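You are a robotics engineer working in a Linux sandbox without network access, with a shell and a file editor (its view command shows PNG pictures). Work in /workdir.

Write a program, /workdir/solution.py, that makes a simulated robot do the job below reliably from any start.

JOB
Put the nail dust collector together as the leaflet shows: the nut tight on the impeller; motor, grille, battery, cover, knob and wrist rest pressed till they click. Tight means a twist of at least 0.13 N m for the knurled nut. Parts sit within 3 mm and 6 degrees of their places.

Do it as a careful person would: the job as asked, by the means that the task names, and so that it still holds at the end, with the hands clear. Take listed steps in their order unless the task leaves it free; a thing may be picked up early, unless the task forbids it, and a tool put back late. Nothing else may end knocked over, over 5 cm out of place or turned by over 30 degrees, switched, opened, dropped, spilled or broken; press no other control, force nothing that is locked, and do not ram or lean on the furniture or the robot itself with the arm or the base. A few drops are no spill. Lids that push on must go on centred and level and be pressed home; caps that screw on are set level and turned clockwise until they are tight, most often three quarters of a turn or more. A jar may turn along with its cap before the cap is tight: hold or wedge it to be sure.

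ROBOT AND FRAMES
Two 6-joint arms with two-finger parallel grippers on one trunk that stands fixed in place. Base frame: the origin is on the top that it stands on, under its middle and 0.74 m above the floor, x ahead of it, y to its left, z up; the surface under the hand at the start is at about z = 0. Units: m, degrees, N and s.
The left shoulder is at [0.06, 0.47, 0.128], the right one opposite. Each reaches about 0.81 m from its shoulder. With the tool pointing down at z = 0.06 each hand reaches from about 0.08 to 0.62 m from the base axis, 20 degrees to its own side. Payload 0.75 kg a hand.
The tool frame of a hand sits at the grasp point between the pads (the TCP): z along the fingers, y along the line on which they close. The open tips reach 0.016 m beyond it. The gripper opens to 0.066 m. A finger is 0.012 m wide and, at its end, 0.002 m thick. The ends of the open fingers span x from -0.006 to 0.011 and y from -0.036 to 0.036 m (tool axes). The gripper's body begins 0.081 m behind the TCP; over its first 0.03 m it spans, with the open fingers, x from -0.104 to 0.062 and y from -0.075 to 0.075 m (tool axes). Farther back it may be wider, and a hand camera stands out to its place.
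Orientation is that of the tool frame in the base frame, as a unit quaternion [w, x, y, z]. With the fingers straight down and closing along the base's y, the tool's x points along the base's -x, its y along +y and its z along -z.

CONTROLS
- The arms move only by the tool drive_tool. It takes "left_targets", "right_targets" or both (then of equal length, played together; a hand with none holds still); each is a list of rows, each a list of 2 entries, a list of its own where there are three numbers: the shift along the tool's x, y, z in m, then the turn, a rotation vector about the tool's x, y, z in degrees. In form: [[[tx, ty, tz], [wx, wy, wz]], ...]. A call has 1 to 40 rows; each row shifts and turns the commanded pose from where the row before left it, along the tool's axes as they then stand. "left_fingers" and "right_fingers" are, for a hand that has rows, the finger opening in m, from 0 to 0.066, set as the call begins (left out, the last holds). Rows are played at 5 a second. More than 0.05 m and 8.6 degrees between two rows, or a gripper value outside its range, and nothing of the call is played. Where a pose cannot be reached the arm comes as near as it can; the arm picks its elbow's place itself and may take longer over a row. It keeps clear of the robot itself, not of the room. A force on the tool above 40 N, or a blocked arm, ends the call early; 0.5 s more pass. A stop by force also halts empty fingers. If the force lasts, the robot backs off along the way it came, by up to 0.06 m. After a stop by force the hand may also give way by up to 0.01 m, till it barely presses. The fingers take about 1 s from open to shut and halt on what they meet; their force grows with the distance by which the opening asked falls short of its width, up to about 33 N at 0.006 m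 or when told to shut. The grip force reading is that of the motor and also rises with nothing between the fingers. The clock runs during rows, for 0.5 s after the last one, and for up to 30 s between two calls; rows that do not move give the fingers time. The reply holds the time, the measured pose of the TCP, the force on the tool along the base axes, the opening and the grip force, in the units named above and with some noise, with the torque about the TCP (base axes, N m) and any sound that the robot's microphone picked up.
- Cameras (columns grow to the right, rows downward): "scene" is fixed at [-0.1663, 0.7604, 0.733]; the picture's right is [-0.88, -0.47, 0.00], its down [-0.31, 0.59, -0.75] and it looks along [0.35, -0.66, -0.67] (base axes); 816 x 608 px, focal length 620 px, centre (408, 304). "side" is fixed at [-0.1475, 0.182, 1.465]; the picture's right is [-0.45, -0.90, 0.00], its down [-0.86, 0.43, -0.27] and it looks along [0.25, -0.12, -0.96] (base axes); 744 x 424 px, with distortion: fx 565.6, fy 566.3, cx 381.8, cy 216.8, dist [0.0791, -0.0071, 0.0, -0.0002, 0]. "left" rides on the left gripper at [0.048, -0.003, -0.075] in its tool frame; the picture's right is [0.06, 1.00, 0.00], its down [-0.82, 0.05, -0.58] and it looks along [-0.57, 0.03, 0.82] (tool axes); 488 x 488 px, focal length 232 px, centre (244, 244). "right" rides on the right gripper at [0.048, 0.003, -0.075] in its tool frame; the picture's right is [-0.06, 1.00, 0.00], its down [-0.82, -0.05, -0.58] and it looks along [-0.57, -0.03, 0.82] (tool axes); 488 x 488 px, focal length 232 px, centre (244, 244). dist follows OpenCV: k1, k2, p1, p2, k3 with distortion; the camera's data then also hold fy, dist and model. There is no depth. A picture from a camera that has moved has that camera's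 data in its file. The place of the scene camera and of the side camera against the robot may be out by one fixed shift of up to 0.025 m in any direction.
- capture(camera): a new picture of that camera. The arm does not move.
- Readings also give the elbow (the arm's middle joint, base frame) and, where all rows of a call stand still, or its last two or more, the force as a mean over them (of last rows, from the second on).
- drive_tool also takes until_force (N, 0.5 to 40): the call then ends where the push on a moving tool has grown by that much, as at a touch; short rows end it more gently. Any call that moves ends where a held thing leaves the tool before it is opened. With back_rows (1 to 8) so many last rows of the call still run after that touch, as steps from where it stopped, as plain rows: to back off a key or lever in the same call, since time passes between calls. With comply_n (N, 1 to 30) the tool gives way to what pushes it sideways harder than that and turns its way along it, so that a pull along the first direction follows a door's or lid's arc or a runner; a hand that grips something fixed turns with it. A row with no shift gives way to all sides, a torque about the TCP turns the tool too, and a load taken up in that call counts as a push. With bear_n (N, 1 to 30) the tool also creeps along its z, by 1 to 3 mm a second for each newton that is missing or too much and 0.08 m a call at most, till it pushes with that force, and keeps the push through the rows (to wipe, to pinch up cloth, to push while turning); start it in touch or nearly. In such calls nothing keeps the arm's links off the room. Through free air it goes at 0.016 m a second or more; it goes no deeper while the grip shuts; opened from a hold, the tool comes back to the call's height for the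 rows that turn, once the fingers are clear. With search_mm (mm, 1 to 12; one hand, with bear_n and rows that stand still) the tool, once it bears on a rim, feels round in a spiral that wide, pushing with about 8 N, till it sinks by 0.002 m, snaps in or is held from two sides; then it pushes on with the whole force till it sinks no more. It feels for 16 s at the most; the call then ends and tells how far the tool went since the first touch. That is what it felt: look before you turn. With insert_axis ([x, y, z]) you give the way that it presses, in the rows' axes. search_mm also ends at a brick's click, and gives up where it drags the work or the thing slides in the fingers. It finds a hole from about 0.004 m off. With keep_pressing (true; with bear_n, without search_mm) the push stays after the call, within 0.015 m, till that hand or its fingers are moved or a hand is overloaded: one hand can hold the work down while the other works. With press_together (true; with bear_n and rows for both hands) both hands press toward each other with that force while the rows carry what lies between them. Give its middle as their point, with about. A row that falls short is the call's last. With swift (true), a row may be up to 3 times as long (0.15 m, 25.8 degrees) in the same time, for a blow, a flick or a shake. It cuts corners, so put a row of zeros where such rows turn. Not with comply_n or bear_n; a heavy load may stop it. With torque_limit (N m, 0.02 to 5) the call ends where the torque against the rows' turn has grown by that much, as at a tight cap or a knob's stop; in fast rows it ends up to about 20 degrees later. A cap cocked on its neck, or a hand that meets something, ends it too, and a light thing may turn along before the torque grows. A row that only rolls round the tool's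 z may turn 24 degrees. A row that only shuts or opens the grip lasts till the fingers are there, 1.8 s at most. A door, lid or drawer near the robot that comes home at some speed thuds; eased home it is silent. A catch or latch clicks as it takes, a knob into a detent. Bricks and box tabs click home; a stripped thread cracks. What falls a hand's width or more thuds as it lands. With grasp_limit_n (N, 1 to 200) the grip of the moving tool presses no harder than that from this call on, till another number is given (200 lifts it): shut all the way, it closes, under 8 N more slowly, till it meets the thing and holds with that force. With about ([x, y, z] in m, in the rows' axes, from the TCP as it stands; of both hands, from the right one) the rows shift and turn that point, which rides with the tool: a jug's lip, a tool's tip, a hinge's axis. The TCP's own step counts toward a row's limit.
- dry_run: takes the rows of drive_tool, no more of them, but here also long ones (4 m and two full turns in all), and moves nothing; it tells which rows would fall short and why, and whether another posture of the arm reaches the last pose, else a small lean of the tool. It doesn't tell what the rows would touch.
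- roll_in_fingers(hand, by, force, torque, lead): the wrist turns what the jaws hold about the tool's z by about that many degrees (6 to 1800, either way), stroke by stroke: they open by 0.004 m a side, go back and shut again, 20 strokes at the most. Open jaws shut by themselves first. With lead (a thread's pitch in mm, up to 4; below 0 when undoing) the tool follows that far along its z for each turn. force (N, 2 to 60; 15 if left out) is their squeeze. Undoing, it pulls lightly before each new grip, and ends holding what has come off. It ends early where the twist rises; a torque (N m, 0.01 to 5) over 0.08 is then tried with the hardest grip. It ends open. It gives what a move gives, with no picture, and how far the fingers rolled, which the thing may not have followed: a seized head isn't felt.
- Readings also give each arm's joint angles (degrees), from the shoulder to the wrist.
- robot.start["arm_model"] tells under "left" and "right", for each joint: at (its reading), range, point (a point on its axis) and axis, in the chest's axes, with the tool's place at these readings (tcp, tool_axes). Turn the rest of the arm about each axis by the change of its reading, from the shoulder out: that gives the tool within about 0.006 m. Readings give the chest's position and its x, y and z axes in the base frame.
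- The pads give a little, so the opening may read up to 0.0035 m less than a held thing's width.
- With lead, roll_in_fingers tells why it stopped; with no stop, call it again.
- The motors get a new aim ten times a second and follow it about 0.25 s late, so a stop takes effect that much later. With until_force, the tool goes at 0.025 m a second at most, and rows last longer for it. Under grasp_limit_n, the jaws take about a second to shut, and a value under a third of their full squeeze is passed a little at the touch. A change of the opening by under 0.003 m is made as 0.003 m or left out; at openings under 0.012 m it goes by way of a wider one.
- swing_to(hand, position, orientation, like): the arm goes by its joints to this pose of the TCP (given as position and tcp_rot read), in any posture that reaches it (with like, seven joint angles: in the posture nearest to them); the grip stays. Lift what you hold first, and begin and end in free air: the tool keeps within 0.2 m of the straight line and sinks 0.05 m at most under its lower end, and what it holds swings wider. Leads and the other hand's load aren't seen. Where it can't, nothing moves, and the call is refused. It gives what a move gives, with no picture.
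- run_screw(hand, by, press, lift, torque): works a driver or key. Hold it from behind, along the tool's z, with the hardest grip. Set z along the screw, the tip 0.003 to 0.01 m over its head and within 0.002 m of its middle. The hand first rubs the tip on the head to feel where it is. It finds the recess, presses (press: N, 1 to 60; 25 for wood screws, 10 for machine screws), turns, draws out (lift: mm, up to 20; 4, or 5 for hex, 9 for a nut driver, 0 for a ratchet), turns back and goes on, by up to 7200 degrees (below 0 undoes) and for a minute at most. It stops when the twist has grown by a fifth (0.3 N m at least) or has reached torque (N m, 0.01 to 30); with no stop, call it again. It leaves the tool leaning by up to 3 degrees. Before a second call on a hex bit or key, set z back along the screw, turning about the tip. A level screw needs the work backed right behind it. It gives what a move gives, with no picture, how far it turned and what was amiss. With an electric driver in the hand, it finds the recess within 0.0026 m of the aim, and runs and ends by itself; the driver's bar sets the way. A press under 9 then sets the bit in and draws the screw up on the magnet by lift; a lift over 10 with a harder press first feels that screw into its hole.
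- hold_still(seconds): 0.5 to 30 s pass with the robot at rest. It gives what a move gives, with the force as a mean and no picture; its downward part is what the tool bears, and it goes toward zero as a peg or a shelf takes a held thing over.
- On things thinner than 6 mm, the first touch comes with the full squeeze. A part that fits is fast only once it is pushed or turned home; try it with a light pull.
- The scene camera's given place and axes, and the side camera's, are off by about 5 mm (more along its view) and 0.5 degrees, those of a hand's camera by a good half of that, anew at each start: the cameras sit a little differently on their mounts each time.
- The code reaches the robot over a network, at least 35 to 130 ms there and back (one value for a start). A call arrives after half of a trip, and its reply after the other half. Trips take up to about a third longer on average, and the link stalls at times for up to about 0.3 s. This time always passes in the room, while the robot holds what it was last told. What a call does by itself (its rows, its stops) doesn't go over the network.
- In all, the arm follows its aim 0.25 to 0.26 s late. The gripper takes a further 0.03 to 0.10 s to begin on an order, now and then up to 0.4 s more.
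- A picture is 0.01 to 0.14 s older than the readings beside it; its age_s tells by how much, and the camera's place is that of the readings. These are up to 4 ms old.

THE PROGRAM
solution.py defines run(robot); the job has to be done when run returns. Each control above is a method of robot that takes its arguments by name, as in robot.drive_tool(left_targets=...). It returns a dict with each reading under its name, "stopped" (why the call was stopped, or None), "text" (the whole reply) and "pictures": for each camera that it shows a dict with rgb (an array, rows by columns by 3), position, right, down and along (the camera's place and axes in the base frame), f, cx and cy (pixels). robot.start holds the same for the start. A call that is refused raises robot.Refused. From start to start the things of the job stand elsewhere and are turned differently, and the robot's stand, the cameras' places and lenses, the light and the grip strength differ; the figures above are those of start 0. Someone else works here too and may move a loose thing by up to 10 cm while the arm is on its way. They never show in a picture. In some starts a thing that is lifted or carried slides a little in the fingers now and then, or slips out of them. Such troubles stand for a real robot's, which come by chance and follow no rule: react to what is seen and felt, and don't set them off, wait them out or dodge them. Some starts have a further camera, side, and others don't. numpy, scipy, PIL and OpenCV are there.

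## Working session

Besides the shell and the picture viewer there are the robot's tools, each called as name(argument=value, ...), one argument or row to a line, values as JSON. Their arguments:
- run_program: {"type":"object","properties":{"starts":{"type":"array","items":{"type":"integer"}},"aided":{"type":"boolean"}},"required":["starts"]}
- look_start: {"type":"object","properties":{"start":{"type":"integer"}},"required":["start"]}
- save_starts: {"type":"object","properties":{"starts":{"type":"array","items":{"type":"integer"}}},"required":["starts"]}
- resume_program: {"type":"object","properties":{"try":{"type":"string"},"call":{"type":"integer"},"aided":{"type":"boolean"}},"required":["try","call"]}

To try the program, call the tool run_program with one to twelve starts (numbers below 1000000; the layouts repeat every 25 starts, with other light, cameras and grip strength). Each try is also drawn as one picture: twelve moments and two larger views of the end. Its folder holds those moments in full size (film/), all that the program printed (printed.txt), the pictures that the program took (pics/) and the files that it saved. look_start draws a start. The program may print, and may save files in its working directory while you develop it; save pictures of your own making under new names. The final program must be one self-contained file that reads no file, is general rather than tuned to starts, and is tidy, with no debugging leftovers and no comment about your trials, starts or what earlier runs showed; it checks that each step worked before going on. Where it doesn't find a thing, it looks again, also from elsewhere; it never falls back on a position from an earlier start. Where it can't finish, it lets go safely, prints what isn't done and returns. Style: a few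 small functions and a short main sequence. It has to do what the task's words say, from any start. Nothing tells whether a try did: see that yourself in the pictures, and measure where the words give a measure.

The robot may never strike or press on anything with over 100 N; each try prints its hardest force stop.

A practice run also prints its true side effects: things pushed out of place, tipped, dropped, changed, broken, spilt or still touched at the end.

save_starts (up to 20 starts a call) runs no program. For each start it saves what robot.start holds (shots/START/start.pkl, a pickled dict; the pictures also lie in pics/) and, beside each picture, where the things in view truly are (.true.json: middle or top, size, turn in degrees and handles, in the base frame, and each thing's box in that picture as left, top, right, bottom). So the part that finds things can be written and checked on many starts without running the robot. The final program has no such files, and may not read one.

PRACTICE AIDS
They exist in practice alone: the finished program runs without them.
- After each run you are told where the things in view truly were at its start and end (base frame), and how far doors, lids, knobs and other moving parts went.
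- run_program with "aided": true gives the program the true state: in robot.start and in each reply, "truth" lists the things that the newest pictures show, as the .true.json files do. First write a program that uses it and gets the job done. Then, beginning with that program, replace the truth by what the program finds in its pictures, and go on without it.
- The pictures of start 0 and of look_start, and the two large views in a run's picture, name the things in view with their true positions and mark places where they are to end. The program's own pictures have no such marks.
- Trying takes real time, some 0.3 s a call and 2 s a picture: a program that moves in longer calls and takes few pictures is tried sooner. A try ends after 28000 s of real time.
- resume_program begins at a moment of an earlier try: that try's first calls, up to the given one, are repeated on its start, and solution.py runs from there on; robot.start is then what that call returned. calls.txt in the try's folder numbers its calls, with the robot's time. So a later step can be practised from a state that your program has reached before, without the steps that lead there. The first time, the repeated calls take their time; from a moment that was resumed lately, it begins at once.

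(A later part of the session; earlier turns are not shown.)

```bash
cd /workdir; cat src/c_arm.py src/d_see.py
```

```text
# ---------------------------------------------------------------- arms

JOINTS = [0, 1, 3, 4, 5, 6]
BAND = np.array([0.28, 0.45, 0.3, 0.15, 0.18, 0.15]) * DEG
STIFFNESS = np.array([1.0, 3.6, 3.8, 0.5, 1.2, 0.17]) * 1000 / DEG
RUN_UP = np.array([0.9, -1.8, -1.6, 1.4, 1.4, 1.4]) * DEG
GRAIN = spread(0.1, 0.01)
STILL = [[0, 0, 0], [0, 0, 0]]
OPEN, TIPS = 66.0, 15.5
PALM, GUARD = box(23, 56, -200, -40), 124  # the robot keeps this box on its hand so far from the axis of its shoulder


class Failure(Exception):
    """A step that did not work."""


class GiveUp(Exception):
    """Something that another try would not mend."""


def camera_pose(picture):
    axes = Rotation.from_matrix(np.c_[picture["right"], picture["down"], picture["along"]])
    return pose(np.array(picture["position"]) * 1000, axes.as_matrix())


class Arm:
    """One arm. A joint truly stands at its reading plus an offset, and trails its aim by
    a bias and by the dead band of its friction; both are allowed for in every move."""

    def __init__(self, robot, side):
        self.robot, self.side, self.heard = robot, side, ""
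        model, chest = robot.start["arm_model"][side], np.array(robot.start["chest position"])
        self.q0 = np.radians(model["at"])[JOINTS]
        self.limits = np.radians(model["range"])[JOINTS]
        self.pivots = (np.array(model["point"])[JOINTS] + chest) * 1000
        self.axes = np.array([axis / norm(axis) for axis in np.array(model["axis"])[JOINTS]])
        rotation = Rotation.from_matrix(np.transpose(model["tool_axes"])).as_matrix()
        self.tool0 = pose((model["tcp"] + chest) * 1000, rotation)
        self.clockwise = np.sign(self.tool0[:3, 2] @ self.axes[5])
        self.mount = inv(self.tool0) @ camera_pose(robot.start["pictures"][side])
        self.offset, self.bias = np.zeros(6), np.zeros(6)
        self.hue = self.load = self.grip = None
        self.read(robot.start)
        self.aim, self.excess = self.q.copy(), np.eye(4)

    @property
    def tool(self):
        return self.forward(self.q + self.offset)

    def chain(self, q):
        """The tool's pose at these joint angles, and its Jacobian."""
        link, axes, pivots = np.eye(4), [], []
        for axis, pivot, angle in zip(self.axes, self.pivots, q - self.q0):
            axes.append(link[:3, :3] @ axis)
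            pivots.append(apply(link, pivot))
            rotation = cv2.Rodrigues(axis * angle)[0]
            link = link @ pose(pivot - rotation @ pivot, rotation)
        tool = link @ self.tool0
        return tool, np.c_[np.cross(axes, tool[:3, 3] - np.array(pivots)), axes].T

    def forward(self, q):
        return self.chain(q)[0]

    def inverse(self, goal, q):
        """The joint angles near q that put the tool at the goal, or None."""
        for _ in range(30):
            tool, jacobian = self.chain(q)
            error = gap(tool, goal)
            if np.abs(error / spread(0.003, 0.001)).max() < 1:
                return q
            step = np.linalg.solve(jacobian.T @ jacobian + 1e-5 * np.eye(6), jacobian.T @ error)
            q = q + step * min(1, 0.5 / np.abs(step).max())
        return None

    def bearing(self, point):
        return heading(point[:2] - self.pivots[0, :2])

    def posture(self, goal):
        """Joint readings that reach the goal well within the arm's limits, or None."""
        wrist = apply(goal, -200 * Z)
        if not 170 < norm(wrist - self.pivots[1]) < 598:
            return None
        q = np.radians([0.0, 0, 80, 0, 90, 0])
        q[0] = (self.bearing(wrist) - self.bearing(self.forward(q)[:3, 3])) * DEG * self.axes[0, 2]
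        tool, jacobian = self.chain(q)
        q[5] = gap(tool, goal)[3:] @ jacobian[3:, 5]
        q = self.inverse(goal, q)
        if q is None:
            return None
        q = (q - self.offset + np.pi) % (2 * np.pi) - np.pi
        inside = (q > self.limits[:, 0] + 4 * DEG).all() and (q < self.limits[:, 1] - 4 * DEG).all()
        shoulder = apply(inv(self.forward(q)), np.array([(*self.pivots[0, :2], z) for z in (60, 85, 110, 132)]))
        clear = distance(PALM, shoulder).min() > GUARD
        return q if inside and clear and abs(q[3]) < 100 * DEG and q[4] > 12 * DEG else None

    def read(self, reply):
        w, x, y, z = reply[self.side + "_tcp_rot"]
        tool = pose(np.array(reply[self.side + "_position"]) * 1000, Rotation.from_quat([x, y, z, w]).as_matrix())
        angles = np.radians(reply[self.side + "_joint angles"])[JOINTS]
        q = self.inverse(tool, angles)
        self.q = angles if q is None else q
        self.opening = reply[self.side + "_width"] * 1000
        self.squeeze, self.force = reply[self.side + "_grip_force"], reply[self.side + "_ft_force"]
        self.torque = reply[self.side + "_wrist_torque"][2]
        self.heard += reply.get("heard") or ""
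        self.reply = reply  #dev

    def drive(self, rows, opening=None, squeeze=200, pushing=False, **options):
        """Plays rows and tells whether they ran to their end. Unless they push or feel for something, they have to."""
        feeling = pushing or bool(options)
        options[self.side + "_targets"] = rows
        if opening is not None:
            options.update({self.side + "_fingers": float(np.clip(opening, 0, OPEN)) / 1000, "grasp_limit_n": squeeze})
        reply = self.robot.drive_tool(**options)
        self.read(reply)
        if not reply["stopped"] and "out of reach" not in reply["text"]:
            return True
        self.aim = self.q.copy()
        if feeling:
            return False
        if self.load and "left the tool" in (reply["stopped"] or ""):
            self.lose()
        raise Failure(f"the {self.side} arm was held up")

    def lose(self):
        self.load.place = self.load = None
        raise Failure("it slipped out of the fingers")

    def play(self, aims, rest=1, **options):
        """Leads the commanded pose through these joint aims. The robot rounds each row; the next makes up for it."""
        rows = []
        for aim in aims:
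            step = gap(self.forward(self.aim), self.forward(aim))
            parts = 1 + int(max(norm(step[:3]) / 45, norm(step[3:]) / DEG / 8.3))
            for q in np.linspace(self.aim, aim, parts + 1)[1:]:
                wanted = inv(self.forward(self.aim) @ self.excess) @ self.forward(q)
                step = np.round(untwist(wanted) / GRAIN) * GRAIN
                rows.append((step / spread(1000, 1)).round(4).reshape(2, 3).tolist())
                self.aim, self.excess = q, inv(wanted) @ twist(step)
        rows += [STILL] * rest
        return all(self.drive(rows[k:k + 40], **options) for k in range(0, len(rows), 40))

    def follow(self, path, learn=1.0, **options):
        """Takes the joints through these readings and learns so much of their bias from it."""
        aims, aim, last, way = [], self.q + self.bias, self.q, np.zeros(6)
        for q in path:
            moving = np.abs(q - last) > 0.01 * DEG
            way = np.where(moving, np.sign(q - last), way)
            aim = np.where(moving, q + self.bias + way * BAND, aim)
            last = np.where(moving, q, last)
            aims.append(aim)
        swept = np.ptp([self.q, *path], axis=0) > 2.5 * BAND
        if not self.play(aims, **options):
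            return False
        miss = path[-1] - self.q
        bias = self.bias + learn * miss * (swept | (np.abs(miss) > 2 * BAND))
        self.bias = np.clip(bias, -1.2 * DEG, 1.2 * DEG)
        self.aim = self.aim + self.bias - bias
        return True

    def trace(self, tools, **options):
        """Takes the tool through these poses."""
        q, path = self.q + self.offset, []
        for tool in tools:
            q = self.inverse(tool, q)
            if q is None:
                raise Failure(f"it is out of the {self.side} arm's reach")
            path.append(q - self.offset)
        return self.follow(path, **options)

    def ramp(self, start, end, stride=32):
        """Joint readings from start to end, one a row, eased in and out."""
        poses = [self.forward(q) for q in np.linspace(start, end, 9)]
        steps = np.array([gap(a, b) for a, b in zip(poses, poses[1:])])
        rows = 8 * max(norm(steps[:, :3], axis=1).max() / stride, norm(steps[:, 3:], axis=1).max() / DEG / 7)
        speed = np.r_[0.3, 0.7, np.ones(int(rows)), 0.6, 0.3, 0.1] if rows > 1 else np.array([0.7, 0.3])
        return [start + share * (end - start) for share in np.cumsum(speed) / speed.sum()]

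    def straight(self, goal, stride=12, **options):
        """Moves the tool along a straight line."""
        start, step = self.tool, gap(self.tool, goal)
        speed = np.r_[0.5, np.ones(int(max(norm(step[:3]) / stride, norm(step[3:]) / DEG / 4))), 0.6, 0.35, 0.2, 0.1]
        self.trace([pose(start[:3, 3] + share * step[:3], (twist(share * step) @ start)[:3, :3])
                    for share in np.cumsum(speed) / speed.sum()], **options)

    def levers(self, grip):
        """The Jacobian of the frame at grip in the tool."""
        tool, jacobian = self.chain(self.q + self.offset)
        jacobian[:3] += np.cross(jacobian[3:].T, tool[:3, :3] @ grip[:3, 3]).T
        return jacobian

    def settle(self, goal, near, grip=np.eye(4), over=0.0):
        """Brings the frame at grip so high over the goal that the shoulder alone would lower it there.

        Gives the number of steps that it took.
        """
        for steps in range(12):
            jacobian = self.levers(grip)
            swing = jacobian[:, 1] / jacobian[2, 1]
            error = gap(self.tool @ grip, goal) + over * swing
            rest = error - error[2] * swing
            if norm(error[:3]) > 12 or norm(error[3:]) > 4 * DEG:
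                self.straight(at(z=over) @ goal @ inv(grip))
            elif norm(rest[:2]) > 2 + near or abs(error[2]) > 1.5 + near or norm(rest[3:5]) > (0.6 + near / 2) * DEG:
                self.nudge(np.linalg.solve(jacobian, error))
            elif norm(rest[:2]) > near or abs(rest[5]) > 0.7 * near * DEG:
                step = np.linalg.solve(jacobian[[0, 1, 5], 3:], rest[[0, 1, 5]])
                self.shake(np.r_[0, 0, 0, step * (np.abs(step) > 0.17 * near * DEG)])
            else:
                break
        return steps

    def shake(self, step):
        """A finer step still: the joints swing to and fro and come to rest in the middle of their dead band."""
        goal, moving = self.q + step, step != 0
        self.play([goal + self.bias + swing * DEG * moving for swing in (1.3, -1.1, 0.9, -0.7, 0.5, -0.3, 0)])
        self.bias = self.bias + 0.4 * moving * (goal - self.q)

    def dip(self, depth):
        """Lowers the tool by the shoulder alone, so that no other joint slips."""
        step = np.eye(6)[1] * depth / -self.levers(np.eye(4))[2, 1]
        self.follow([self.q + share * step for share in (0.3, 0.6, 0.85, 1)], 0)

    def nudge(self, step):
        """A step so small that the joints would stick: they take a run-up from above."""
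        self.follow([self.q + step + share * RUN_UP * (step != 0) for share in (1, 0.75, 0.5, 0.3, 0.15, 0.05, 0)], 0.6)

    def sink_to(self, height):
        """Shifts the shoulder's aim on till the fingertips are at this height."""
        for _ in range(4):
            miss = apply(self.tool, TIPS * Z)[2] - height
            if abs(miss) > 1.2 and self.force[2] < 8:
                step = np.eye(6)[1] * miss / -self.levers(at(z=TIPS))[2, 1]
                self.play([self.aim + step / 2, self.aim + step])

    def lead(self, force):
        """How far each aim has to lead its joint for the fingertips to push with this force."""
        return force @ self.levers(at(z=TIPS))[:3] / STIFFNESS

    def push(self, force):
        """Adds this force to its push and eases off again."""
        shares = 0.3, 0.55, 0.75, 0.9, 1, 1, 1, 0.6, 0.2, 0
        self.play(self.aim + np.outer(shares, self.lead(force)), pushing=True)

    def feel_round(self, force):
        """Bears down and searches for a way in; a stop on force then takes the push off."""
        way = self.tool[:3, :3].T @ (at(yaw=self.bearing(self.tool[:3, 3])) @ turn(Y, 10))[:3, :3] @ -Z
        if self.drive([STILL] * 15, bear_n=force, insert_axis=way.tolist(), search_mm=2.5):
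            self.drive([[(way * 0.004).tolist(), [0, 0, 0]]] * 10, until_force=0.5)

    def rolled(self, aim, degrees):
        """The aim with the hand rolled to this angle, clockwise."""
        return np.r_[aim[:5], self.clockwise * degrees * DEG]

    def fingers(self, opening, squeeze=200):
        self.drive([STILL] * (3 if abs(opening - self.opening) < 16 else 6), opening, squeeze)

    def look(self):
        reply = self.robot.capture(camera=self.side)
        self.heard += reply.get("heard") or ""
        return View(self, reply["pictures"][self.side])


# ---------------------------------------------------------------- seeing

FINGER = np.array([(16.9, 21.9, -28.5), (8.75, 0.07, 15.5), (-1.6, 0, 15.5), (-26.3, 6.9, -52.5)])
STEPS = np.r_[1:10, 10:40:2, 40:140:3]


def sample(image, pixels, blend=cv2.INTER_LINEAR):
    pixels = np.asarray(pixels, np.float32)
    return cv2.remap(image, pixels[..., 0], pixels[..., 1], blend)


class View:
    """A picture of a hand camera with the posture that it was taken in."""

    def __init__(self, arm, picture):
        self.arm, self.q, self.opening, self.rgb = arm, arm.q.copy(), arm.opening, picture["rgb"]
        self.focal, self.centre = picture["f"], np.array([picture["cx"], picture["cy"]]) - 0.5
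        self.free = self.mask()

    @property
    @lru_cache(2)
    def soft(self):
        return cv2.GaussianBlur(np.float32(self.rgb), (0, 0), 0.7)

    @property
    @lru_cache(2)
    def light(self):
        return cv2.GaussianBlur(np.float32((np.arange(256) / 255) ** 2.2)[self.rgb], (0, 0), 0.7)

    @property
    def tint(self):
        """Logs of red over green, of blue over green and of green."""
        return cv2.transform(np.log(self.soft + 6), np.float32([(1, -1, 0), (0, -1, 1), (0, 1, 0)]))

    @property
    def tool(self):
        return self.arm.forward(self.q + self.arm.offset)

    @property
    def camera(self):
        return self.tool @ self.arm.mount

    def project(self, points):
        """Pixels of points that are given in the camera's frame."""
        return points[..., :2] / np.maximum(points[..., 2:], 1) * self.focal + self.centre

    def mask(self):
        """1 where the picture is clear of its border and of the fingers."""
        free = np.zeros(self.rgb.shape[:2], np.uint8)
        free[3:-12, 3:-3] = 1
        for side in (1, -1):
            corners = (FINGER + Y * self.opening / 2) * (1, side, 1)
            back, top, tip, inner = self.project(apply(inv(self.arm.mount), corners))
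            knee = top + (back - top) * min(1, (15 + self.opening ** 2 / 60) / (back - top)[1])
            foot = tip + 2 * (inner - tip)
            corners = np.int32([knee, top, tip, foot, foot + (side * 600, 0), knee + (side * 600, 0)])
            cv2.fillPoly(free, [corners], 0)
            cv2.polylines(free, [corners], True, 0, 7)
        return free.astype(np.float32)

    def normals(self, samples):
        pixels = self.project(samples[:, :3])
        along = self.project(samples[:, :3] + 0.1 * samples[:, 3:]) - pixels
        along /= norm(along, axis=1, keepdims=True) + 1e-9
        return pixels, along[:, ::-1] * (1, -1)

    def profile(self, image, pixels, normals, steps, blend=cv2.INTER_LINEAR):
        """The change of colour across edges, at these steps along their normals."""
        spots = pixels[:, None] + normals[:, None] * steps[..., None]
        along = normals[:, None, ::-1] * (-1.5, 1.5)
        values = sum(sample(image, spots + k * along, blend) for k in (-1, 0, 1)) / 3
        return values[:, 2:] - values[:, :-2]

    def edges(self, samples, reach, faint):
        """For edge samples in the camera's frame: the edges found, their normals and weights."""
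        pixels, normals = self.normals(samples)
        steps = np.arange(-reach - 1, reach + 1.1, 0.5)
        change = norm(self.profile(self.soft, pixels, normals, steps[None]), axis=2) / np.sqrt(3)
        peaks = change[:, 1:-1] * (change[:, 1:-1] >= np.maximum(np.maximum(change[:, 2:], change[:, :-2]), faint))
        best = (np.sqrt(peaks) * np.exp(-1.4 * (steps[2:-2] / reach) ** 2)).argmax(1)
        strength, offset = peaks[np.arange(len(peaks)), best], steps[2:-2][best]
        for _ in range(2):
            slope = self.profile(self.light, pixels, normals, offset[:, None] + np.arange(-2, 3), cv2.INTER_CUBIC)
            a, b, c = (slope * slope[:, 1:2]).sum(2).T
            offset = offset + np.clip(0.5 * (a - c) / np.minimum(a - 2 * b + c, -1e-9), -0.7, 0.7)
        return pixels + normals * offset[:, None], normals, np.minimum(strength, 12) / 12

    def grain(self, blur):
        """A map of the direction of the edges, as the cosine and sine of twice its angle."""
        u, v = (cv2.Sobel(self.soft, cv2.CV_32F, *order, scale=1 / 8) for order in ((1, 0), (0, 1)))
        uu, vv, uv = (u * u).mean(2), (v * v).mean(2), (u * v).mean(2)
        weight = self.free / np.sqrt((uu + vv + 4) * (uu + vv + 60))
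        return cv2.GaussianBlur(np.dstack([(uu - vv) * weight, 2 * uv * weight]), (0, 0), blur)

    def visible(self, shape, place, others=()):
        """The edge samples of a shape that are not seen end-on and that neither it, the others nor the fingers hide."""
        camera = self.camera
        samples = shape.outline(apply(inv(place), camera[:3, 3]))
        samples = samples[sample(self.free, self.project(apply(inv(camera) @ place, samples[None, :, :3])))[0] > 0.9]
        if not len(samples):
            return samples
        points = apply(place, samples[:, :3])
        rays = camera[:3, 3] - points
        rays /= norm(rays, axis=1, keepdims=True)
        trail = points[:, None] + rays[:, None] * STEPS[:, None]
        seen = shape.distance(apply(inv(place), trail)).min(1) > -0.1
        seen &= np.abs((rays @ place[:3, :3] * samples[:, 3:]).sum(1)) < 0.92
        for other, other_place in others:
            if other.distance(apply(inv(other_place), trail[::8, ::4])).min() < 30:
                seen &= other.distance(apply(inv(other_place), trail[:, 3:])).min(1) > 1.2
        return samples[seen]


def refine(view, samples, frame, slack, x, reaches, faint=2.0):
    """Draws edge samples, given in a frame, onto the picture's edges by a twist x of that frame.

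    Gives the twist and the share of the samples that came to lie on an edge; less if the edges of one direction miss.
    """
    to_camera = inv(view.camera) @ frame
    for reach in reaches:
        found, normals, weight = view.edges(moved(to_camera @ twist(x), samples), reach, faint)
        noise = 0.3 + 0.15 * reach ** 1.3
        for _ in range(4):
            local = apply(twist(x), samples[:, :3])
            points = apply(to_camera, local)
            miss = ((view.project(points) - found) * normals).sum(1)
            depth = np.maximum(points[:, 2:], 1)
            pull = np.c_[normals, -(normals * points[:, :2]).sum(1) / depth[:, 0]] * view.focal / depth
            pull = pull @ to_camera[:3, :3]
            jacobian = np.c_[pull, np.cross(local - x[:3], pull)]
            weighted = jacobian.T * weight / (noise ** 2 + (2 * miss) ** 2)
            x = x - np.linalg.solve(weighted @ jacobian + np.diag(slack ** -2), weighted @ miss + x / slack ** 2)
    hits = np.sqrt(weight) * np.exp(-(miss / 0.9) ** 2)
    worst = np.linalg.eigvals(np.linalg.solve(normals.T @ normals + 0.01 * np.eye(2), normals.T * hits @ normals)).real.min()
    return x, min(hits.mean(), 2 * worst)


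def guesses(view, samples, frame, slack, count):
    """The few distinct twists within the slack that put most samples on edges."""
    to_camera = inv(view.camera) @ frame
    twists = np.random.default_rng(0).uniform(-2, 2, (2000, 6)) * slack
    turned = Rotation.from_rotvec(twists[:, 3:]).as_matrix() @ samples[:, :3].T
    pixels = view.project(apply(to_camera, turned.transpose(0, 2, 1) + twists[:, None, :3]))
    u, v = view.normals(moved(to_camera, samples))[1].T
    score = (sample(view.grain(1.5), pixels) * np.c_[u * u - v * v, 2 * u * v]).sum((1, 2))
    for _ in range(count):
        best = score.argmax()
        yield twists[best]
        score[norm(pixels - pixels[best], axis=2).mean(1) < 3] = -np.inf


def fit(view, shape, frame, slack, body=np.eye(4), others=(), enough=0.25):
    """Fits a shape that lies near frame @ body; the slack is along the frame's axes.

    Gives its pose and how well it matches, from 0 to 1; less if not enough of its edges show.
    """
    samples = moved(body, view.visible(shape, frame @ body, others))
    if len(samples) < 12:
        return frame @ body, 0.0
    starts = [np.zeros(6), *guesses(view, samples, frame, slack, 4)]
    x = max((refine(view, samples, frame, slack, x, (6, 4, 3, 2)) for x in starts), key=lambda r: r[1])[0]
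    samples = moved(body, view.visible(shape, frame @ twist(x) @ body, others))
    if len(samples) < 12:
        return frame @ body, 0.0
    x, match = refine(view, samples, frame, slack, x, (3, 2, 2))
    return frame @ twist(x) @ body, match * min(1, len(samples) / len(shape.edges) / enough)


def fit_mount(view):
    """Finds where the camera truly sits on the hand, from the open fingers in its picture."""
    half = np.vstack([line(*FINGER[:2], 20)[5:-1], line(*FINGER[1:3], 7)[2:-2], line(*FINGER[2:], 20)[1:-4]])
    half[:, 1] += view.opening / 2
    samples = moved(inv(view.arm.mount), np.r_[half, half * (1, -1, 1, 1, -1, 1)])
    x, match = refine(view, samples, view.camera, spread(3, 0.3), np.zeros(6), (22, 16, 10, 6, 4, 3, 2), faint=6)
    return view.arm.mount @ inv(twist(x)), match
```

```bash
cd /workdir; cat src/e_find.py src/f_bench.py
```

```text
# ---------------------------------------------------------------- finding

CELL = 2.0
TABLE = ((260, 0), (440, 680))
Found = namedtuple("Found", "place match sure")


def trust(view):
    """How much each pixel tells about the table: most when it is near and straight below."""
    camera, (rows, columns) = np.float32(view.camera), view.free.shape
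    u = np.float32((np.arange(columns) - view.centre[0]) / view.focal)
    v = np.float32((np.arange(rows) - view.centre[1]) / view.focal)[:, None]
    steep = np.maximum(-(u * camera[2, 0] + v * camera[2, 1] + camera[2, 2]) / np.sqrt(1 + u * u + v * v) - 0.4, 0)
    return view.free * (steep * 300 / camera[2, 3]) ** 2


def from_above(view, image, z, area):
    """The image laid onto a level plane; rows run along x and columns along y."""
    (x, y), (a, b) = area
    to_camera = inv(view.camera) @ at(x - a, y - b, z)
    lens = np.c_[np.eye(3)[:, :2] * view.focal, (*view.centre, 1)]
    warp = lens @ (to_camera[:3, [1, 0, 3]] * (CELL, CELL, 1))
    return cv2.warpPerspective(image, warp, (int(2 * b / CELL), int(2 * a / CELL)),
                               flags=cv2.WARP_INVERSE_MAP | cv2.INTER_LINEAR)


def table_hue(views):
    """The table's colour in these pictures of one camera: the commonest there."""
    hues = np.vstack([view.tint[trust(view) > 0.05][::7, :2] for view in views])
    hue = np.percentile(hues, 35, axis=0)
    for _ in range(10):
        hue = hues[norm(hues - hue, axis=1) < 0.06].mean(0)
    return hue


def likeness(view, colour):
    """From 0 to 1, how well each pixel fits the colour."""
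    tint = view.tint
    some = tint[::4, ::4][view.free[::4, ::4] > 0]
    table = norm(some[:, :2] - view.arm.hue, axis=1) < 0.06
    zero = (*view.arm.hue, np.median(some[table if table.sum() > 20 else ..., 2]))
    result = 1
    for channel, origin, (low, high), blur in zip(cv2.split(tint), zero, colour, (0.08, 0.08, 0.8)):
        channel = channel - np.float32(origin)
        result = result * np.clip(0.5 + np.minimum(channel - low, high - channel) / blur, 0, 1)
    return result


def stencils(thing, lie, yaw):
    """The thing's plan and a ring round it, each with a sum of 1."""
    half = int(thing.shape.radius / CELL) + 12
    steps = np.arange(-half, half + 1) * CELL
    points = np.dstack(np.meshgrid(steps, steps, np.mean(lie.levels), indexing="ij"))
    points = apply(inv(at(yaw=yaw) @ lie.poses[0]), points)
    outer = np.min([distance(solid, points) for solid in thing.shape.solids], 0)
    plan = np.all([outer < 0] + [distance(blank, points) > 0 for blank in thing.shape.blanks], 0)
    ring = (outer > 1.5) & (outer < 10)
    return np.float32(plan / plan.sum()), np.float32(ring / ring.sum())


def candidates(views, thing, lie, area, others, height=0):
    """Places in the area where the thing's colour fills its plan, the best first, with their scores."""
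    seen = weight = 0
    for view in views:
        image = np.dstack([likeness(view, thing.colour), trust(view)])
        low, high = (from_above(view, image, height + z, area) for z in lie.levels)
        like, trusted = cv2.split(np.minimum(low, high))
        seen, weight = seen + like * trusted, weight + trusted
    maps = np.dstack([seen, weight]) / (weight[..., None] + 0.01)
    yaws = np.arange(0, max(lie.period, 1), 10)
    score = []
    for yaw in yaws:
        plan, ring = (cv2.filter2D(maps, -1, stencil, borderType=cv2.BORDER_CONSTANT)
                      for stencil in stencils(thing, lie, yaw))
        score.append(plan[..., 0] / (plan[..., 1] * 0.7 + 0.3) - (ring[..., 0] + 0.02) / (ring[..., 1] + 0.02))
    score = np.array(score)
    points = np.dstack([*np.indices(weight.shape), 0 * weight]) * CELL + np.r_[np.subtract(*area), height + 7]
    for shape, place in others:
        score[:, shape.distance(apply(inv(place), points)) < 6] = 0
    while score.max() > 0.12:
        k, *cell = np.unravel_index(score.argmax(), score.shape)
        spot = points[*cell]
        yield at(*spot[:2], height, yaws[k]), score[k, *cell]
        alike = np.abs((yaws - yaws[k] + lie.period / 2) % max(lie.period, 1) - lie.period / 2) < 35
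        score[alike[:, None, None] & (norm(points - spot, axis=2) < 10 + thing.shape.radius / 2)] = 0


def best_views(views, shape, place, others):
    """The two views that show most of the shape from near and from above."""
    def worth(view):
        ray = view.camera[:3, 3] - place[:3, 3]
        return len(view.visible(shape, place, others)) * (ray[2] / norm(ray)) ** 2 / norm(ray)
    return sorted(sorted(views, key=lambda view: norm(view.camera[:2, 3] - place[:2, 3]))[:10], key=worth)[:-3:-1]


def fit_lie(view, thing, lie, frame, slack, others):
    """Fits the thing in each pose of this lie; gives the usual one unless another is clearly better."""
    fits = [fit(view, thing.shape, frame, slack, body, others) for body in lie.poses]
    return max(fits, key=lambda found: found[1] + 0.07 * (found is fits[0]))


def locate(views, thing, area, others, height=0):
    """Finds the thing, lying at about this height, by its colour and then by its edges."""
    best = Found(None, 0.0, 0.0)
    slack = spread(4, 5) if height else spread((4, 4, 2), (0.5, 0.5, 5))
    for lie in thing.lies:
        for frame, score in itertools.islice(candidates(views, thing, lie, area, others, height), 2 if height else 6):
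            if score * 0.8 <= best.sure:
                break
            for view in best_views(views, thing.shape, frame @ lie.poses[0], others):
                place, match = fit_lie(view, thing, lie, frame, slack, others)
                best = max(best, Found(place, match, score * match ** 2), key=lambda found: found.sure)
                if not 0.25 < match < 0.7:
                    break
    return best


# ---------------------------------------------------------------- the bench

FIXTURES = fixture_shape(), np.eye(4)
CARRY = 105
PARK = (0, 260, 290, 10)
SURVEY = [PARK, (45, 260, 290, 10), (90, 260, 290, 10), (95, 330, 280, -18), (62, 350, 280, -16), (25, 350, 280, -12)]
GAZES = [(260, 0, 25), (220, 60, 0), (180, 0, 0), (220, -60, 10), (200, -10, 35)]
BY_SIZE = "leaflet filter impeller grille rest battery nut cover knob motor".split()


def hand_points(opening):
    """Balls that fill the hand, in the tool's frame: rows of a centre and a radius."""
    finger = [(0, 1, 14.5, 1), (7.5, 1, 14.5, 1), (-3, 4, -5, 5), (7, 4, -5, 5), (-10, 11, -28, 10), (7, 11, -28, 10),
              (-17, 16, -52, 12), (13, 16, -52, 12), (-3, 14, -68, 14)]
    palm = [(10, 59, -89, 19), (-10, 59, -89, 19), (-3, 30, -89, 19), (-92, 12, -115, 20)]
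    half = [(x, y + opening / 2, z, r) for x, y, z, r in finger] + palm
    stem = [(48, 0, -90, 14), (-60, 0, -130, 18), (-8, 0, -115, 34), (0, 0, -155, 38), (0, 0, -200, 38)]
    return np.vstack([half, np.multiply(half, (1, -1, 1, 1)), stem])


def level(place):
    return at(*place[:2, 3], 0, heading(place[:, 0]))


class Bench:
    """The arms and what is known about the things on the table."""

    def __init__(self, robot):
        self.arms = [Arm(robot, side) for side in ("left", "right")]
        self.things = {thing.name: thing for thing in kit()}
        self.housing = self.things["housing"]
        self.fitted, self.shunned, self.searches = {}, [], 0
        self.lost = self.tight = False

    def obstacles(self, *left_out):
        """Shapes and poses of the fixtures and of all known things but these."""
        for name, seat in self.fitted.items():
            self.things[name].place = self.housing.place @ seat
        return [FIXTURES] + [(thing.shape, thing.place) for thing in self.things.values()
                             if thing.place is not None and thing.name not in left_out]

    def click_due(self, thing):
        """Whether the thing has yet to snap in, or something has popped out again."""
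        heard = "".join(arm.heard for arm in self.arms)
        return thing.clicks + heard.count("pop") > heard.count("snap")

    def room(self, points, *left_out):
        return np.min([shape.distance(apply(inv(place), points)) for shape, place in self.obstacles(*left_out)], 0)

    def clearance(self, tools, balls, *left_out):
        """For each pose of the tool and each of these balls on it, how far it keeps from the obstacles and the table."""
        points = np.array([apply(tool, balls[:, :3]) for tool in tools])
        return np.minimum(self.room(points, *left_out), points[..., 2] + 2) - balls[:, 3]

    # ---- moving

    def station(self, arm, bearing, radius, height, tilt):
        inward = -np.sign(arm.pivots[0, 1])
        return arm.posture(at(*arm.pivots[0, :2], 0, inward * bearing) @ at(radius, 0, height) @ turn(Y, tilt) @ DOWN)

    def park(self, arm):
        q = self.station(arm, *PARK)
        if np.abs(q - arm.q).max() > 3 * DEG:
            self.travel(arm, q)

    def make_way(self, arm):
        self.park(self.arms[1 - self.arms.index(arm)])

    def travel(self, arm, q, opening=None):
        """Goes to a posture by the first route that keeps clear, or else by the clearest."""
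        def raised(q):
            higher = arm.posture(at(z=50) @ arm.forward(q + arm.offset))
            return q if higher is None else higher

        def drawn_in(q):
            return np.r_[q[0], self.station(arm, 0, 330, 230, 0)[1:5], q[5]]

        def margin(path):
            gaps = self.clearance([arm.forward(q + arm.offset) for q in path], balls, arm.load and arm.load.name).min(1)
            return min(0, gaps.min() - min(22, gaps[0] - 2, gaps[-1] - 2))

        balls = hand_points(max(arm.opening, opening or 0))
        if arm.load:
            corners = apply(arm.grip, arm.load.shape.edges[::4, :3])
            balls = np.r_[balls, np.c_[corners, np.ones(len(corners))]]
        start, end = (arm.q, raised(arm.q)), (raised(q), q)
        routes = [(arm.q, q), (*start, *end), (arm.q, drawn_in(arm.q), drawn_in(q), q),
                  (*start, drawn_in(arm.q), drawn_in(q), *end)]
        paths = [[step for leg in zip(route, route[1:]) for step in arm.ramp(*leg)] for route in routes]
        arm.follow(max(paths, key=margin), opening=opening)

    # ---- looking

    def scan(self, arm, shift):
        """Pictures of the arm's half of the table; with a shift, from other places."""
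        views = []
        self.make_way(arm)
        for bearing, radius, height, tilt in SURVEY:
            self.travel(arm, self.station(arm, bearing - 9 * shift, radius - 15 * shift, height, tilt), OPEN)
            views.append(arm.look())
        return views

    def behold(self, arm, gazes):
        """Pictures of the housing from these distances and sides; the hand leans as far as it needs to."""
        self.make_way(arm)
        for far, spin, least in gazes:
            point, inward = self.housing.place[:3, 3] + 69 * Z, -np.sign(arm.pivots[0, 1])
            for lean in range(least, 60, 5):
                tool = at(*point, arm.bearing(point)) @ turn(Y, -lean) @ turn(Z, spin * inward) @ DOWN
                tool = tool @ at(0.186 * far - 48, 0, 75 - 0.983 * far)
                q = arm.posture(tool)
                if q is not None and tool[2, 3] > 130 and self.clearance([tool], hand_points(OPEN)).min() > 30:
                    self.travel(arm, q, OPEN)
                    yield arm.look()
                    break

    def calibrate(self, sightings):
        """Finds the joints' offsets that make all sightings of the housing agree; tells whether they do."""
        start = level(sightings[0][0].camera @ sightings[0][1])

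        def errors(x):
            self.housing.place = start @ at(x[0], x[1], 0, x[2])
            for arm, offset in zip(self.arms, x[3:].reshape(2, 6)):
                arm.offset = offset * DEG
            misses = [untwist(inv(self.housing.place) @ view.camera @ seen) for view, seen in sightings]
            return np.r_[(misses / spread(0.6, 0.2)).ravel(), x[3:] / np.tile([1.2, 0.6, 0.6, 3, 3, 3], 2)]

        misses = errors(least_squares(errors, np.zeros(15), loss="soft_l1").x)[:-12].reshape(-1, 6)
        note("misses", misses=misses)  #dev
        return np.percentile(norm(misses[:, :3], axis=1), 75) < 5

    def sight(self, view):
        """The housing's pose in the frame of a camera whose own pose is still rough, or None."""
        arm, area = view.arm, (self.housing.place[:2, 3], (180, 180))
        known = arm.offset
        for roll, pitch in sorted(itertools.product((0, 3.5, -3.5), repeat=2), key=norm):
            arm.offset = known + np.radians([0, 0, 0, roll, pitch, 0])
            for frame, _ in itertools.islice(candidates([view], self.housing, self.housing.lies[0], area, ()), 4):
                place, match = fit(view, self.housing.shape, frame @ at(z=50), spread(4, (1.5, 1.5, 3)), at(z=-50))
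                if match > 0.5:
                    place, match = fit(view, self.housing.shape, place @ at(z=50), spread(2, 1.5), at(z=-50))
                if match > 0.7:
                    return inv(view.camera) @ place
        arm.offset = known
        return None

    def learn_arms(self):
        """Sights the housing with both hands; gives the pictures if they tell the arms' errors."""
        sightings, agreed = [], False
        for arm in self.arms:
            for view in self.behold(arm, GAZES):
                if (seen := self.sight(view)) is not None:
                    sightings.append((view, seen))
                    agreed = self.calibrate(sightings)
        enough = all(sum(view.arm is arm for view, _ in sightings) > 1 for arm in self.arms)
        return [view for view, _ in sightings if agreed and enough]

    def get_bearings(self):
        """Looks over the table, learns the arms' errors on the housing and finds the parts."""
        for shift in range(3):
            views = []
            for arm in self.arms:
                scan = self.scan(arm, shift)
                arm.mount, arm.hue = np.median([fit_mount(view)[0] for view in scan], 0), table_hue(scan)
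                views += scan
            self.housing.place = next(candidates(views, self.housing, self.housing.lies[0], TABLE, [FIXTURES]), [None])[0]
            if self.housing.place is not None and (near := self.learn_arms()):
                return self.take_stock(views + near)
        raise GiveUp("the housing is nowhere to be seen")

    def take_stock(self, views):
        """Finds all loose things anew."""
        loose = [self.things[name] for name in BY_SIZE if name not in self.fitted]
        for thing in loose:
            thing.place = None
        for thing in loose:
            area = ((500, 0), (250, 400)) if thing.name == "leaflet" else TABLE
            found = locate(views, thing, area, self.obstacles())
            thing.place, thing.sure = found.place if found.sure > 0.04 else None, found.sure
```

```bash
cd /workdir; cat src/g_plan.py src/h_work.py
```

```text
# ---------------------------------------------------------------- planning

Plan = namedtuple("Plan", "cost arm thing grip goal last", defaults=(None, None, None, None, False))
NO_PLAN = Plan(np.inf)
PLAY, HOVER = 10, 90
TILTS = (0, -12, 12, -24, 24, -36)
RIGHTING = [(0, -64, 14), (0, -79, 29), (0, -90, 40), (180, 49, 14), (180, 64, 29), (180, 77, 40)]


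def upright(place):
    return place[2, 2] > 0.9


def turns(period):
    return [at(yaw=yaw) for yaw in np.arange(0, 360, period or 15)]


def cheapest(plans):
    return min(plans, key=lambda plan: plan.cost, default=NO_PLAN)


def grip_on(thing, tips):
    """The pose of a thing in the tool, from the pose of the fingertips on it; the nut is held on the wrist's axis."""
    return inv(tips @ DOWN @ at(-1.0 if thing.name == "nut" else -2.5, 0, -TIPS))


class Planner:
    """Chooses the arm, the grip and the way for one thing."""

    def __init__(self, bench, thing):
        self.bench, self.thing, self.strains = bench, thing, {}

    def strain(self, arm, place, grip):
        """How awkward it is to hold the thing at this place and over it; infinite if it can't be done."""
        tool = place @ inv(grip)
        key = (arm.side, *np.round(tool[:3].ravel() + 0.0003, 2))
        if key not in self.strains:
            self.strains[key] = np.inf
            tools = [at(z=z) @ tool for z in np.linspace(0, CARRY - place[2, 3], 5)]
            q = arm.posture(tool)
            if q is not None and all(arm.posture(above) is not None for above in (tools[-1], tool @ at(z=-HOVER))):
                balls = hand_points(self.thing.width + PLAY)
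                gaps = self.bench.clearance(tools + [tool @ at(z=-HOVER)], balls, self.thing.name)
                if gaps.min() > 0.5:
                    squeeze = max(0, 3 - gaps[:, balls[:, 3] > 6].min() / 5) ** 2
                    stretch = max(0, norm(apply(tool, -200 * Z) - arm.pivots[1]) - 530) / 60
                    failed = sum(norm(gap(tool, other) / spread(20, 20)) < 1 for other in self.bench.shunned)
                    self.strains[key] = squeeze + stretch + 2 * failed + (q[5] / 2) ** 2 + q[3] ** 2
        return self.strains[key]

    def best(self, start, goals, grips, extra):
        picks = [(extra + self.strain(arm, start, grip), arm, grip) for arm in self.bench.arms for grip in grips]
        return cheapest(Plan(cost + self.strain(arm, goal, grip), arm, self.thing, grip, goal)
                        for cost, arm, grip in picks if cost < np.inf for goal in goals)

    def carry(self, start, goals, tilts, shifts=(0,), leans=(0,)):
        """The best plan with the hand tilted, shifted along the thing and leant across it by one of these amounts."""
        thing, plan = self.thing, NO_PLAN
        for lean, tilt, shift in itertools.product(leans, tilts, shifts):
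            if (extra := abs(lean) / 3 + abs(tilt) / 12 + abs(shift) / 15) < plan.cost:
                height = max(thing.grip, 2 + (thing.width + PLAY) / 2 * abs(lean) * DEG) + 5 * abs(tilt) * DEG
                grips = [grip_on(thing, at(shift, 0, height) @ spin @ turn(X, lean) @ turn(Y, tilt))
                         for spin in turns(0 if thing.round else 180)]
                plan = cheapest([plan, self.best(start, goals, grips, extra)])
        return plan

    def seat(self, start):
        thing = self.thing
        goals = [level(self.bench.housing.place) @ thing.seat @ spin for spin in turns(thing.lies[-1].period)]
        return self.carry(start, goals, (0,) if thing.name == "nut" else TILTS)._replace(last=True)

    def move(self, start, spot):
        dodges = () if self.thing.round else ((0, 22, -22), (0, 12, -12))
        return self.carry(start, [spot @ spin for spin in turns(30)], TILTS, *dodges)

    def tip(self, start, spot, ways):
        """The best plan to take a thing that lies on its side to the spot, leaning in one of these ways."""
        plans = []
        for yaw, tilt, lean in ways:
            foot = -apply(turn(Y, lean), self.thing.shape.edges[:, :3])[:, 2].min()
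            goals = [spot @ spin @ at(z=foot) @ turn(Y, lean) for spin in turns(30)]
            grip = grip_on(self.thing, at(z=5, yaw=yaw) @ turn(Y, tilt) @ at(z=-7))
            plans.append(self.best(start, goals, [grip], lean / 15))
        return cheapest(plans)

    def right(self, start, spot):
        return self.tip(start, spot, RIGHTING)

    def shift(self, start, spot):
        return self.tip(start, spot, [(yaw, tilt + side, 94) for yaw, side in ((0, -94), (180, 94)) for tilt in (0, -20, 20)])

    def free_spots(self):
        """Clear places on the table, those on the thing's way to the housing first."""
        spots = np.array([(x, y, 8) for x in range(-60, 440, 25) for y in range(-450, 451, 25)], float)
        room = self.bench.room(spots, self.thing.name)
        way = norm(spots - self.thing.place[:3, 3], axis=1) + 0.7 * norm(spots - self.bench.housing.place[:3, 3], axis=1)
        order = np.argsort(way - 3 * np.minimum(room, 80))
        return [at(*spots[k, :2]) for k in order if room[k] > self.thing.shape.radius + 25]

    def via(self, first, then):
        """The best plan of the first kind to a free spot from which there is one of the second kind."""
        plans, barren = [], []
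        for spot in self.free_spots():
            if len(plans) < 5 and all(norm(spot - other) > 40 for other in barren):
                plan = first(self.thing.place, spot)
                if plan.arm and (onward := then(plan.goal).cost) < np.inf:
                    plans.append(plan._replace(cost=plan.cost + onward + 0.1 * len(plans)))
                else:
                    barren.append(spot)
        return cheapest(plans)

    def aside(self):
        """A plan that takes the thing to a better place on the table."""
        start = self.thing.place
        plan = self.via(self.move if upright(start) else self.right, lambda goal: self.seat(level(goal)))
        return plan if plan.arm or upright(start) else self.via(self.shift, lambda goal: self.right(goal, level(goal)))


def next_leg(bench, thing):
    """The next plan on the thing's way to its seat; while it is hemmed in, one that takes a neighbour away."""
    planner = Planner(bench, thing)
    plan = planner.seat(thing.place) if upright(thing.place) and not thing.aloft() else NO_PLAN
    if plan.arm or (plan := planner.aside()).arm:
        return plan
    gaps = {name: part.shape.distance(apply(inv(part.place), thing.place[:3, 3])) for name, part in bench.things.items()
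            if part.width and part.place is not None and part is not thing and name not in bench.fitted}
    for name in sorted(gaps, key=gaps.get):
        if gaps[name] < 90 and (plan := Planner(bench, bench.things[name]).aside()).arm:
            return plan
    thing.place = None
    raise Failure("no hand can get at it")


# ---------------------------------------------------------------- handling

SEEN = 0.27  # the match from which a fitted shape is taken for the thing
SURE = 0.1  # a find that is less sure may be something else


def measure(bench, thing, view, shift, degrees):
    """Corrects the place of a loose thing from a picture; tells whether it is there."""
    (lie, frame), tilt = thing.footing(), degrees
    if not thing.aloft():
        frame, tilt = at(z=np.clip(frame[2, 3], -1, 1)) @ level(frame), 0.3
    slack = spread((shift, shift, shift / 2), (tilt, tilt, degrees))
    place, match = fit_lie(view, thing, lie, frame, slack, bench.obstacles(thing.name))
    note("measure", name=thing.name, place=place, prior=thing.place, match=match)  #dev
    if match > SEEN:
        thing.place = place
    return match > SEEN


def watch_load(arm, view):
    """Checks that the hand still holds its load and learns how that lies in it."""
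    thing, frame = arm.load, view.tool @ at(2.5, 0, 12)
    if arm.opening < thing.width - 6:
        arm.lose()
    body = inv(frame) @ view.tool @ arm.grip
    place, match = fit(view, thing.shape, frame, spread((1.5, 0.4, 1.5), (0.6, 1.5, 1.5)), body)
    if match < 0.6:
        wider = fit(view, thing.shape, frame, spread((3, 0.5, 3), (1, 4, 3)), body)
        place, match = wider if wider[1] > match + 0.1 else (place, match)
    note("load", name=arm.load.name, grip=inv(view.tool) @ place, prior=arm.grip, match=match, opening=arm.opening)  #dev
    if match < SEEN:
        raise Failure("it lies askew in the fingers")
    arm.grip = inv(view.tool) @ place


def watch_housing(bench, view, seat):
    """Measures the housing's pose as it seems from this hand, unless the load hides it."""
    housing, arm, centre = bench.housing, view.arm, at(*seat[:2, 3], 60)
    others = bench.obstacles("housing", "leaflet", arm.load and arm.load.name)[1:]
    others += [(arm.load.shape, view.tool @ arm.grip)] if arm.load else []
    shown = len(view.visible(housing.shape, housing.place, others))
    for least, slack in ((35, spread(2.5, (0.7, 0.7, 1.5))), (70, spread((6, 6, 3), (0.7, 0.7, 3)))):
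        if shown < least:
            note("hidden", shown=shown)  #dev
            return
        place, match = fit(view, housing.shape, level(housing.place) @ centre, slack, inv(centre), others, 0.1)
        note("housing", place=place, prior=housing.place, match=match, shown=shown)  #dev
        if match > 0.5:
            housing.place, bench.lost = place, False
            return
    bench.lost = True
    raise Failure("the housing is not where it was")


def look_on_housing(bench, thing, gazes):
    """Looks on the housing and in it for a thing that the table hardly shows, and checks the housing's place."""
    views = [view for arm in bench.arms for view in bench.behold(arm, gazes)]
    sought = replace(thing, colour=DARK if thing.colour is METAL else thing.colour)
    area, others = (bench.housing.place[:2, 3], (160, 160)), bench.obstacles(thing.name)
    for height in range(11, 85, 9) if thing.sure < SURE else ():
        sought.place, _, sure = locate(views, sought, area, others, height)
        if sure > thing.sure and sum(measure(bench, sought, view, 3, 3) for view in views) > len(views) / 2:
            thing.place, thing.sure = sought.place, sure
    for view in views:
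        with suppress(Failure):
            watch_housing(bench, view, at())


def search(bench, thing):
    """Looks over the table and into the housing, from other places each time, till that and the thing are found."""
    while thing.place is None or bench.lost:
        if bench.searches == 6:
            raise GiveUp("the housing is lost" if bench.lost else "it is nowhere within reach")
        bench.searches += 1
        shift = bench.searches % 3
        say("\nSEARCH")  #dev
        views = [view for arm in bench.arms for view in bench.scan(arm, shift)]
        if bench.lost and (found := locate(views, bench.housing, TABLE, [FIXTURES])).match > 0.4:
            bench.housing.place = level(found.place)
        bench.take_stock(views)
        if thing.sure < SURE or bench.lost:
            look_on_housing(bench, thing, GAZES[shift:shift + 2])


def approach(bench, wanted):
    """Brings a hand over the wanted thing, or over one that is in its way; gives the plan for that."""
    for _ in range(5):
        search(bench, wanted)
        plan = next_leg(bench, wanted)
        thing, planned = plan.thing, plan.thing.place
        bench.make_way(plan.arm)
        bench.travel(plan.arm, plan.arm.posture(thing.place @ inv(plan.grip) @ at(z=-HOVER)), OPEN)
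        view = plan.arm.look()
        if not measure(bench, thing, view, 4, 4):
            found = locate([view], thing, (thing.place[:2, 3], (140, 140)), bench.obstacles(thing.name))
            thing.place = found.place if found.sure > 0.12 else None
        elif norm(gap(planned, thing.place) / spread(9, 9)) < 1:
            return plan
    raise Failure("it does not stay where it is seen")


def pick(bench, plan):
    """Takes the thing, with a look before each step, and lifts it."""
    arm, thing = plan.arm, plan.thing
    top = apply(thing.place, thing.shape.edges[:, :3])[:, 2].max()
    tool = thing.place @ inv(plan.grip)
    bench.shunned.append(tool)
    back = at(z=(top + 10 - apply(tool, TIPS * Z)[2]) / tool[2, 2])
    arm.straight(tool @ back, opening=thing.width + PLAY)
    if not measure(bench, thing, arm.look(), 2, 2):
        raise Failure("it has been moved")
    tool = thing.place @ inv(plan.grip)
    tool = at(z=max(0, 1.8 - apply(tool, TIPS * Z)[2])) @ tool
    arm.settle(tool @ back, 1.0)
    arm.straight(tool, 8)
    arm.sink_to(apply(tool, TIPS * Z)[2])
    if not measure(bench, thing, arm.look(), 1.5, 1.5):
        raise Failure("it has been moved")
    grip = inv(arm.tool) @ thing.place
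    note("pick", name=thing.name, err=gap(arm.tool, tool), tool=arm.tool)  #dev
    arm.fingers(0)
    arm.load, arm.grip = thing, at(0, -apply(grip, thing.grip * Z)[1], 0) @ grip
    watch_load(arm, arm.look())
    bench.shunned.pop()
    rise(arm)
    watch_load(arm, arm.look())


def rise(arm):
    """Lifts the hand straight up till it, or its load, is at the height for carrying, or as far as it reaches."""
    height = (arm.tool @ (arm.grip if arm.load else at(z=TIPS + 25)))[2, 3]
    for lift in np.arange(CARRY - height, 5, -10):
        if arm.posture(at(z=lift) @ arm.tool) is not None:
            return arm.straight(at(z=lift) @ arm.tool, 15)


def carry(bench, plan, opening=None):
    bench.make_way(plan.arm)
    bench.travel(plan.arm, plan.arm.posture(at(z=CARRY - plan.goal[2, 3]) @ plan.goal @ inv(plan.grip)), opening)


def let_go(arm):
    arm.load = None
    arm.fingers(arm.opening + PLAY + 2)


def set_down(plan):
    arm, thing = plan.arm, plan.thing
    foot = apply(plan.goal, thing.shape.edges[:, :3])[:, 2].min()
    arm.straight(at(z=20 - foot) @ plan.goal @ inv(arm.grip), 20)
    arm.straight(at(z=-1 - foot) @ plan.goal @ inv(arm.grip), 8, learn=0)
    thing.place = level(plan.goal) if plan.goal[2, 2] > 0.5 else plan.goal
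    let_go(arm)
    arm.straight(arm.tool @ at(z=-HOVER), 20)
```

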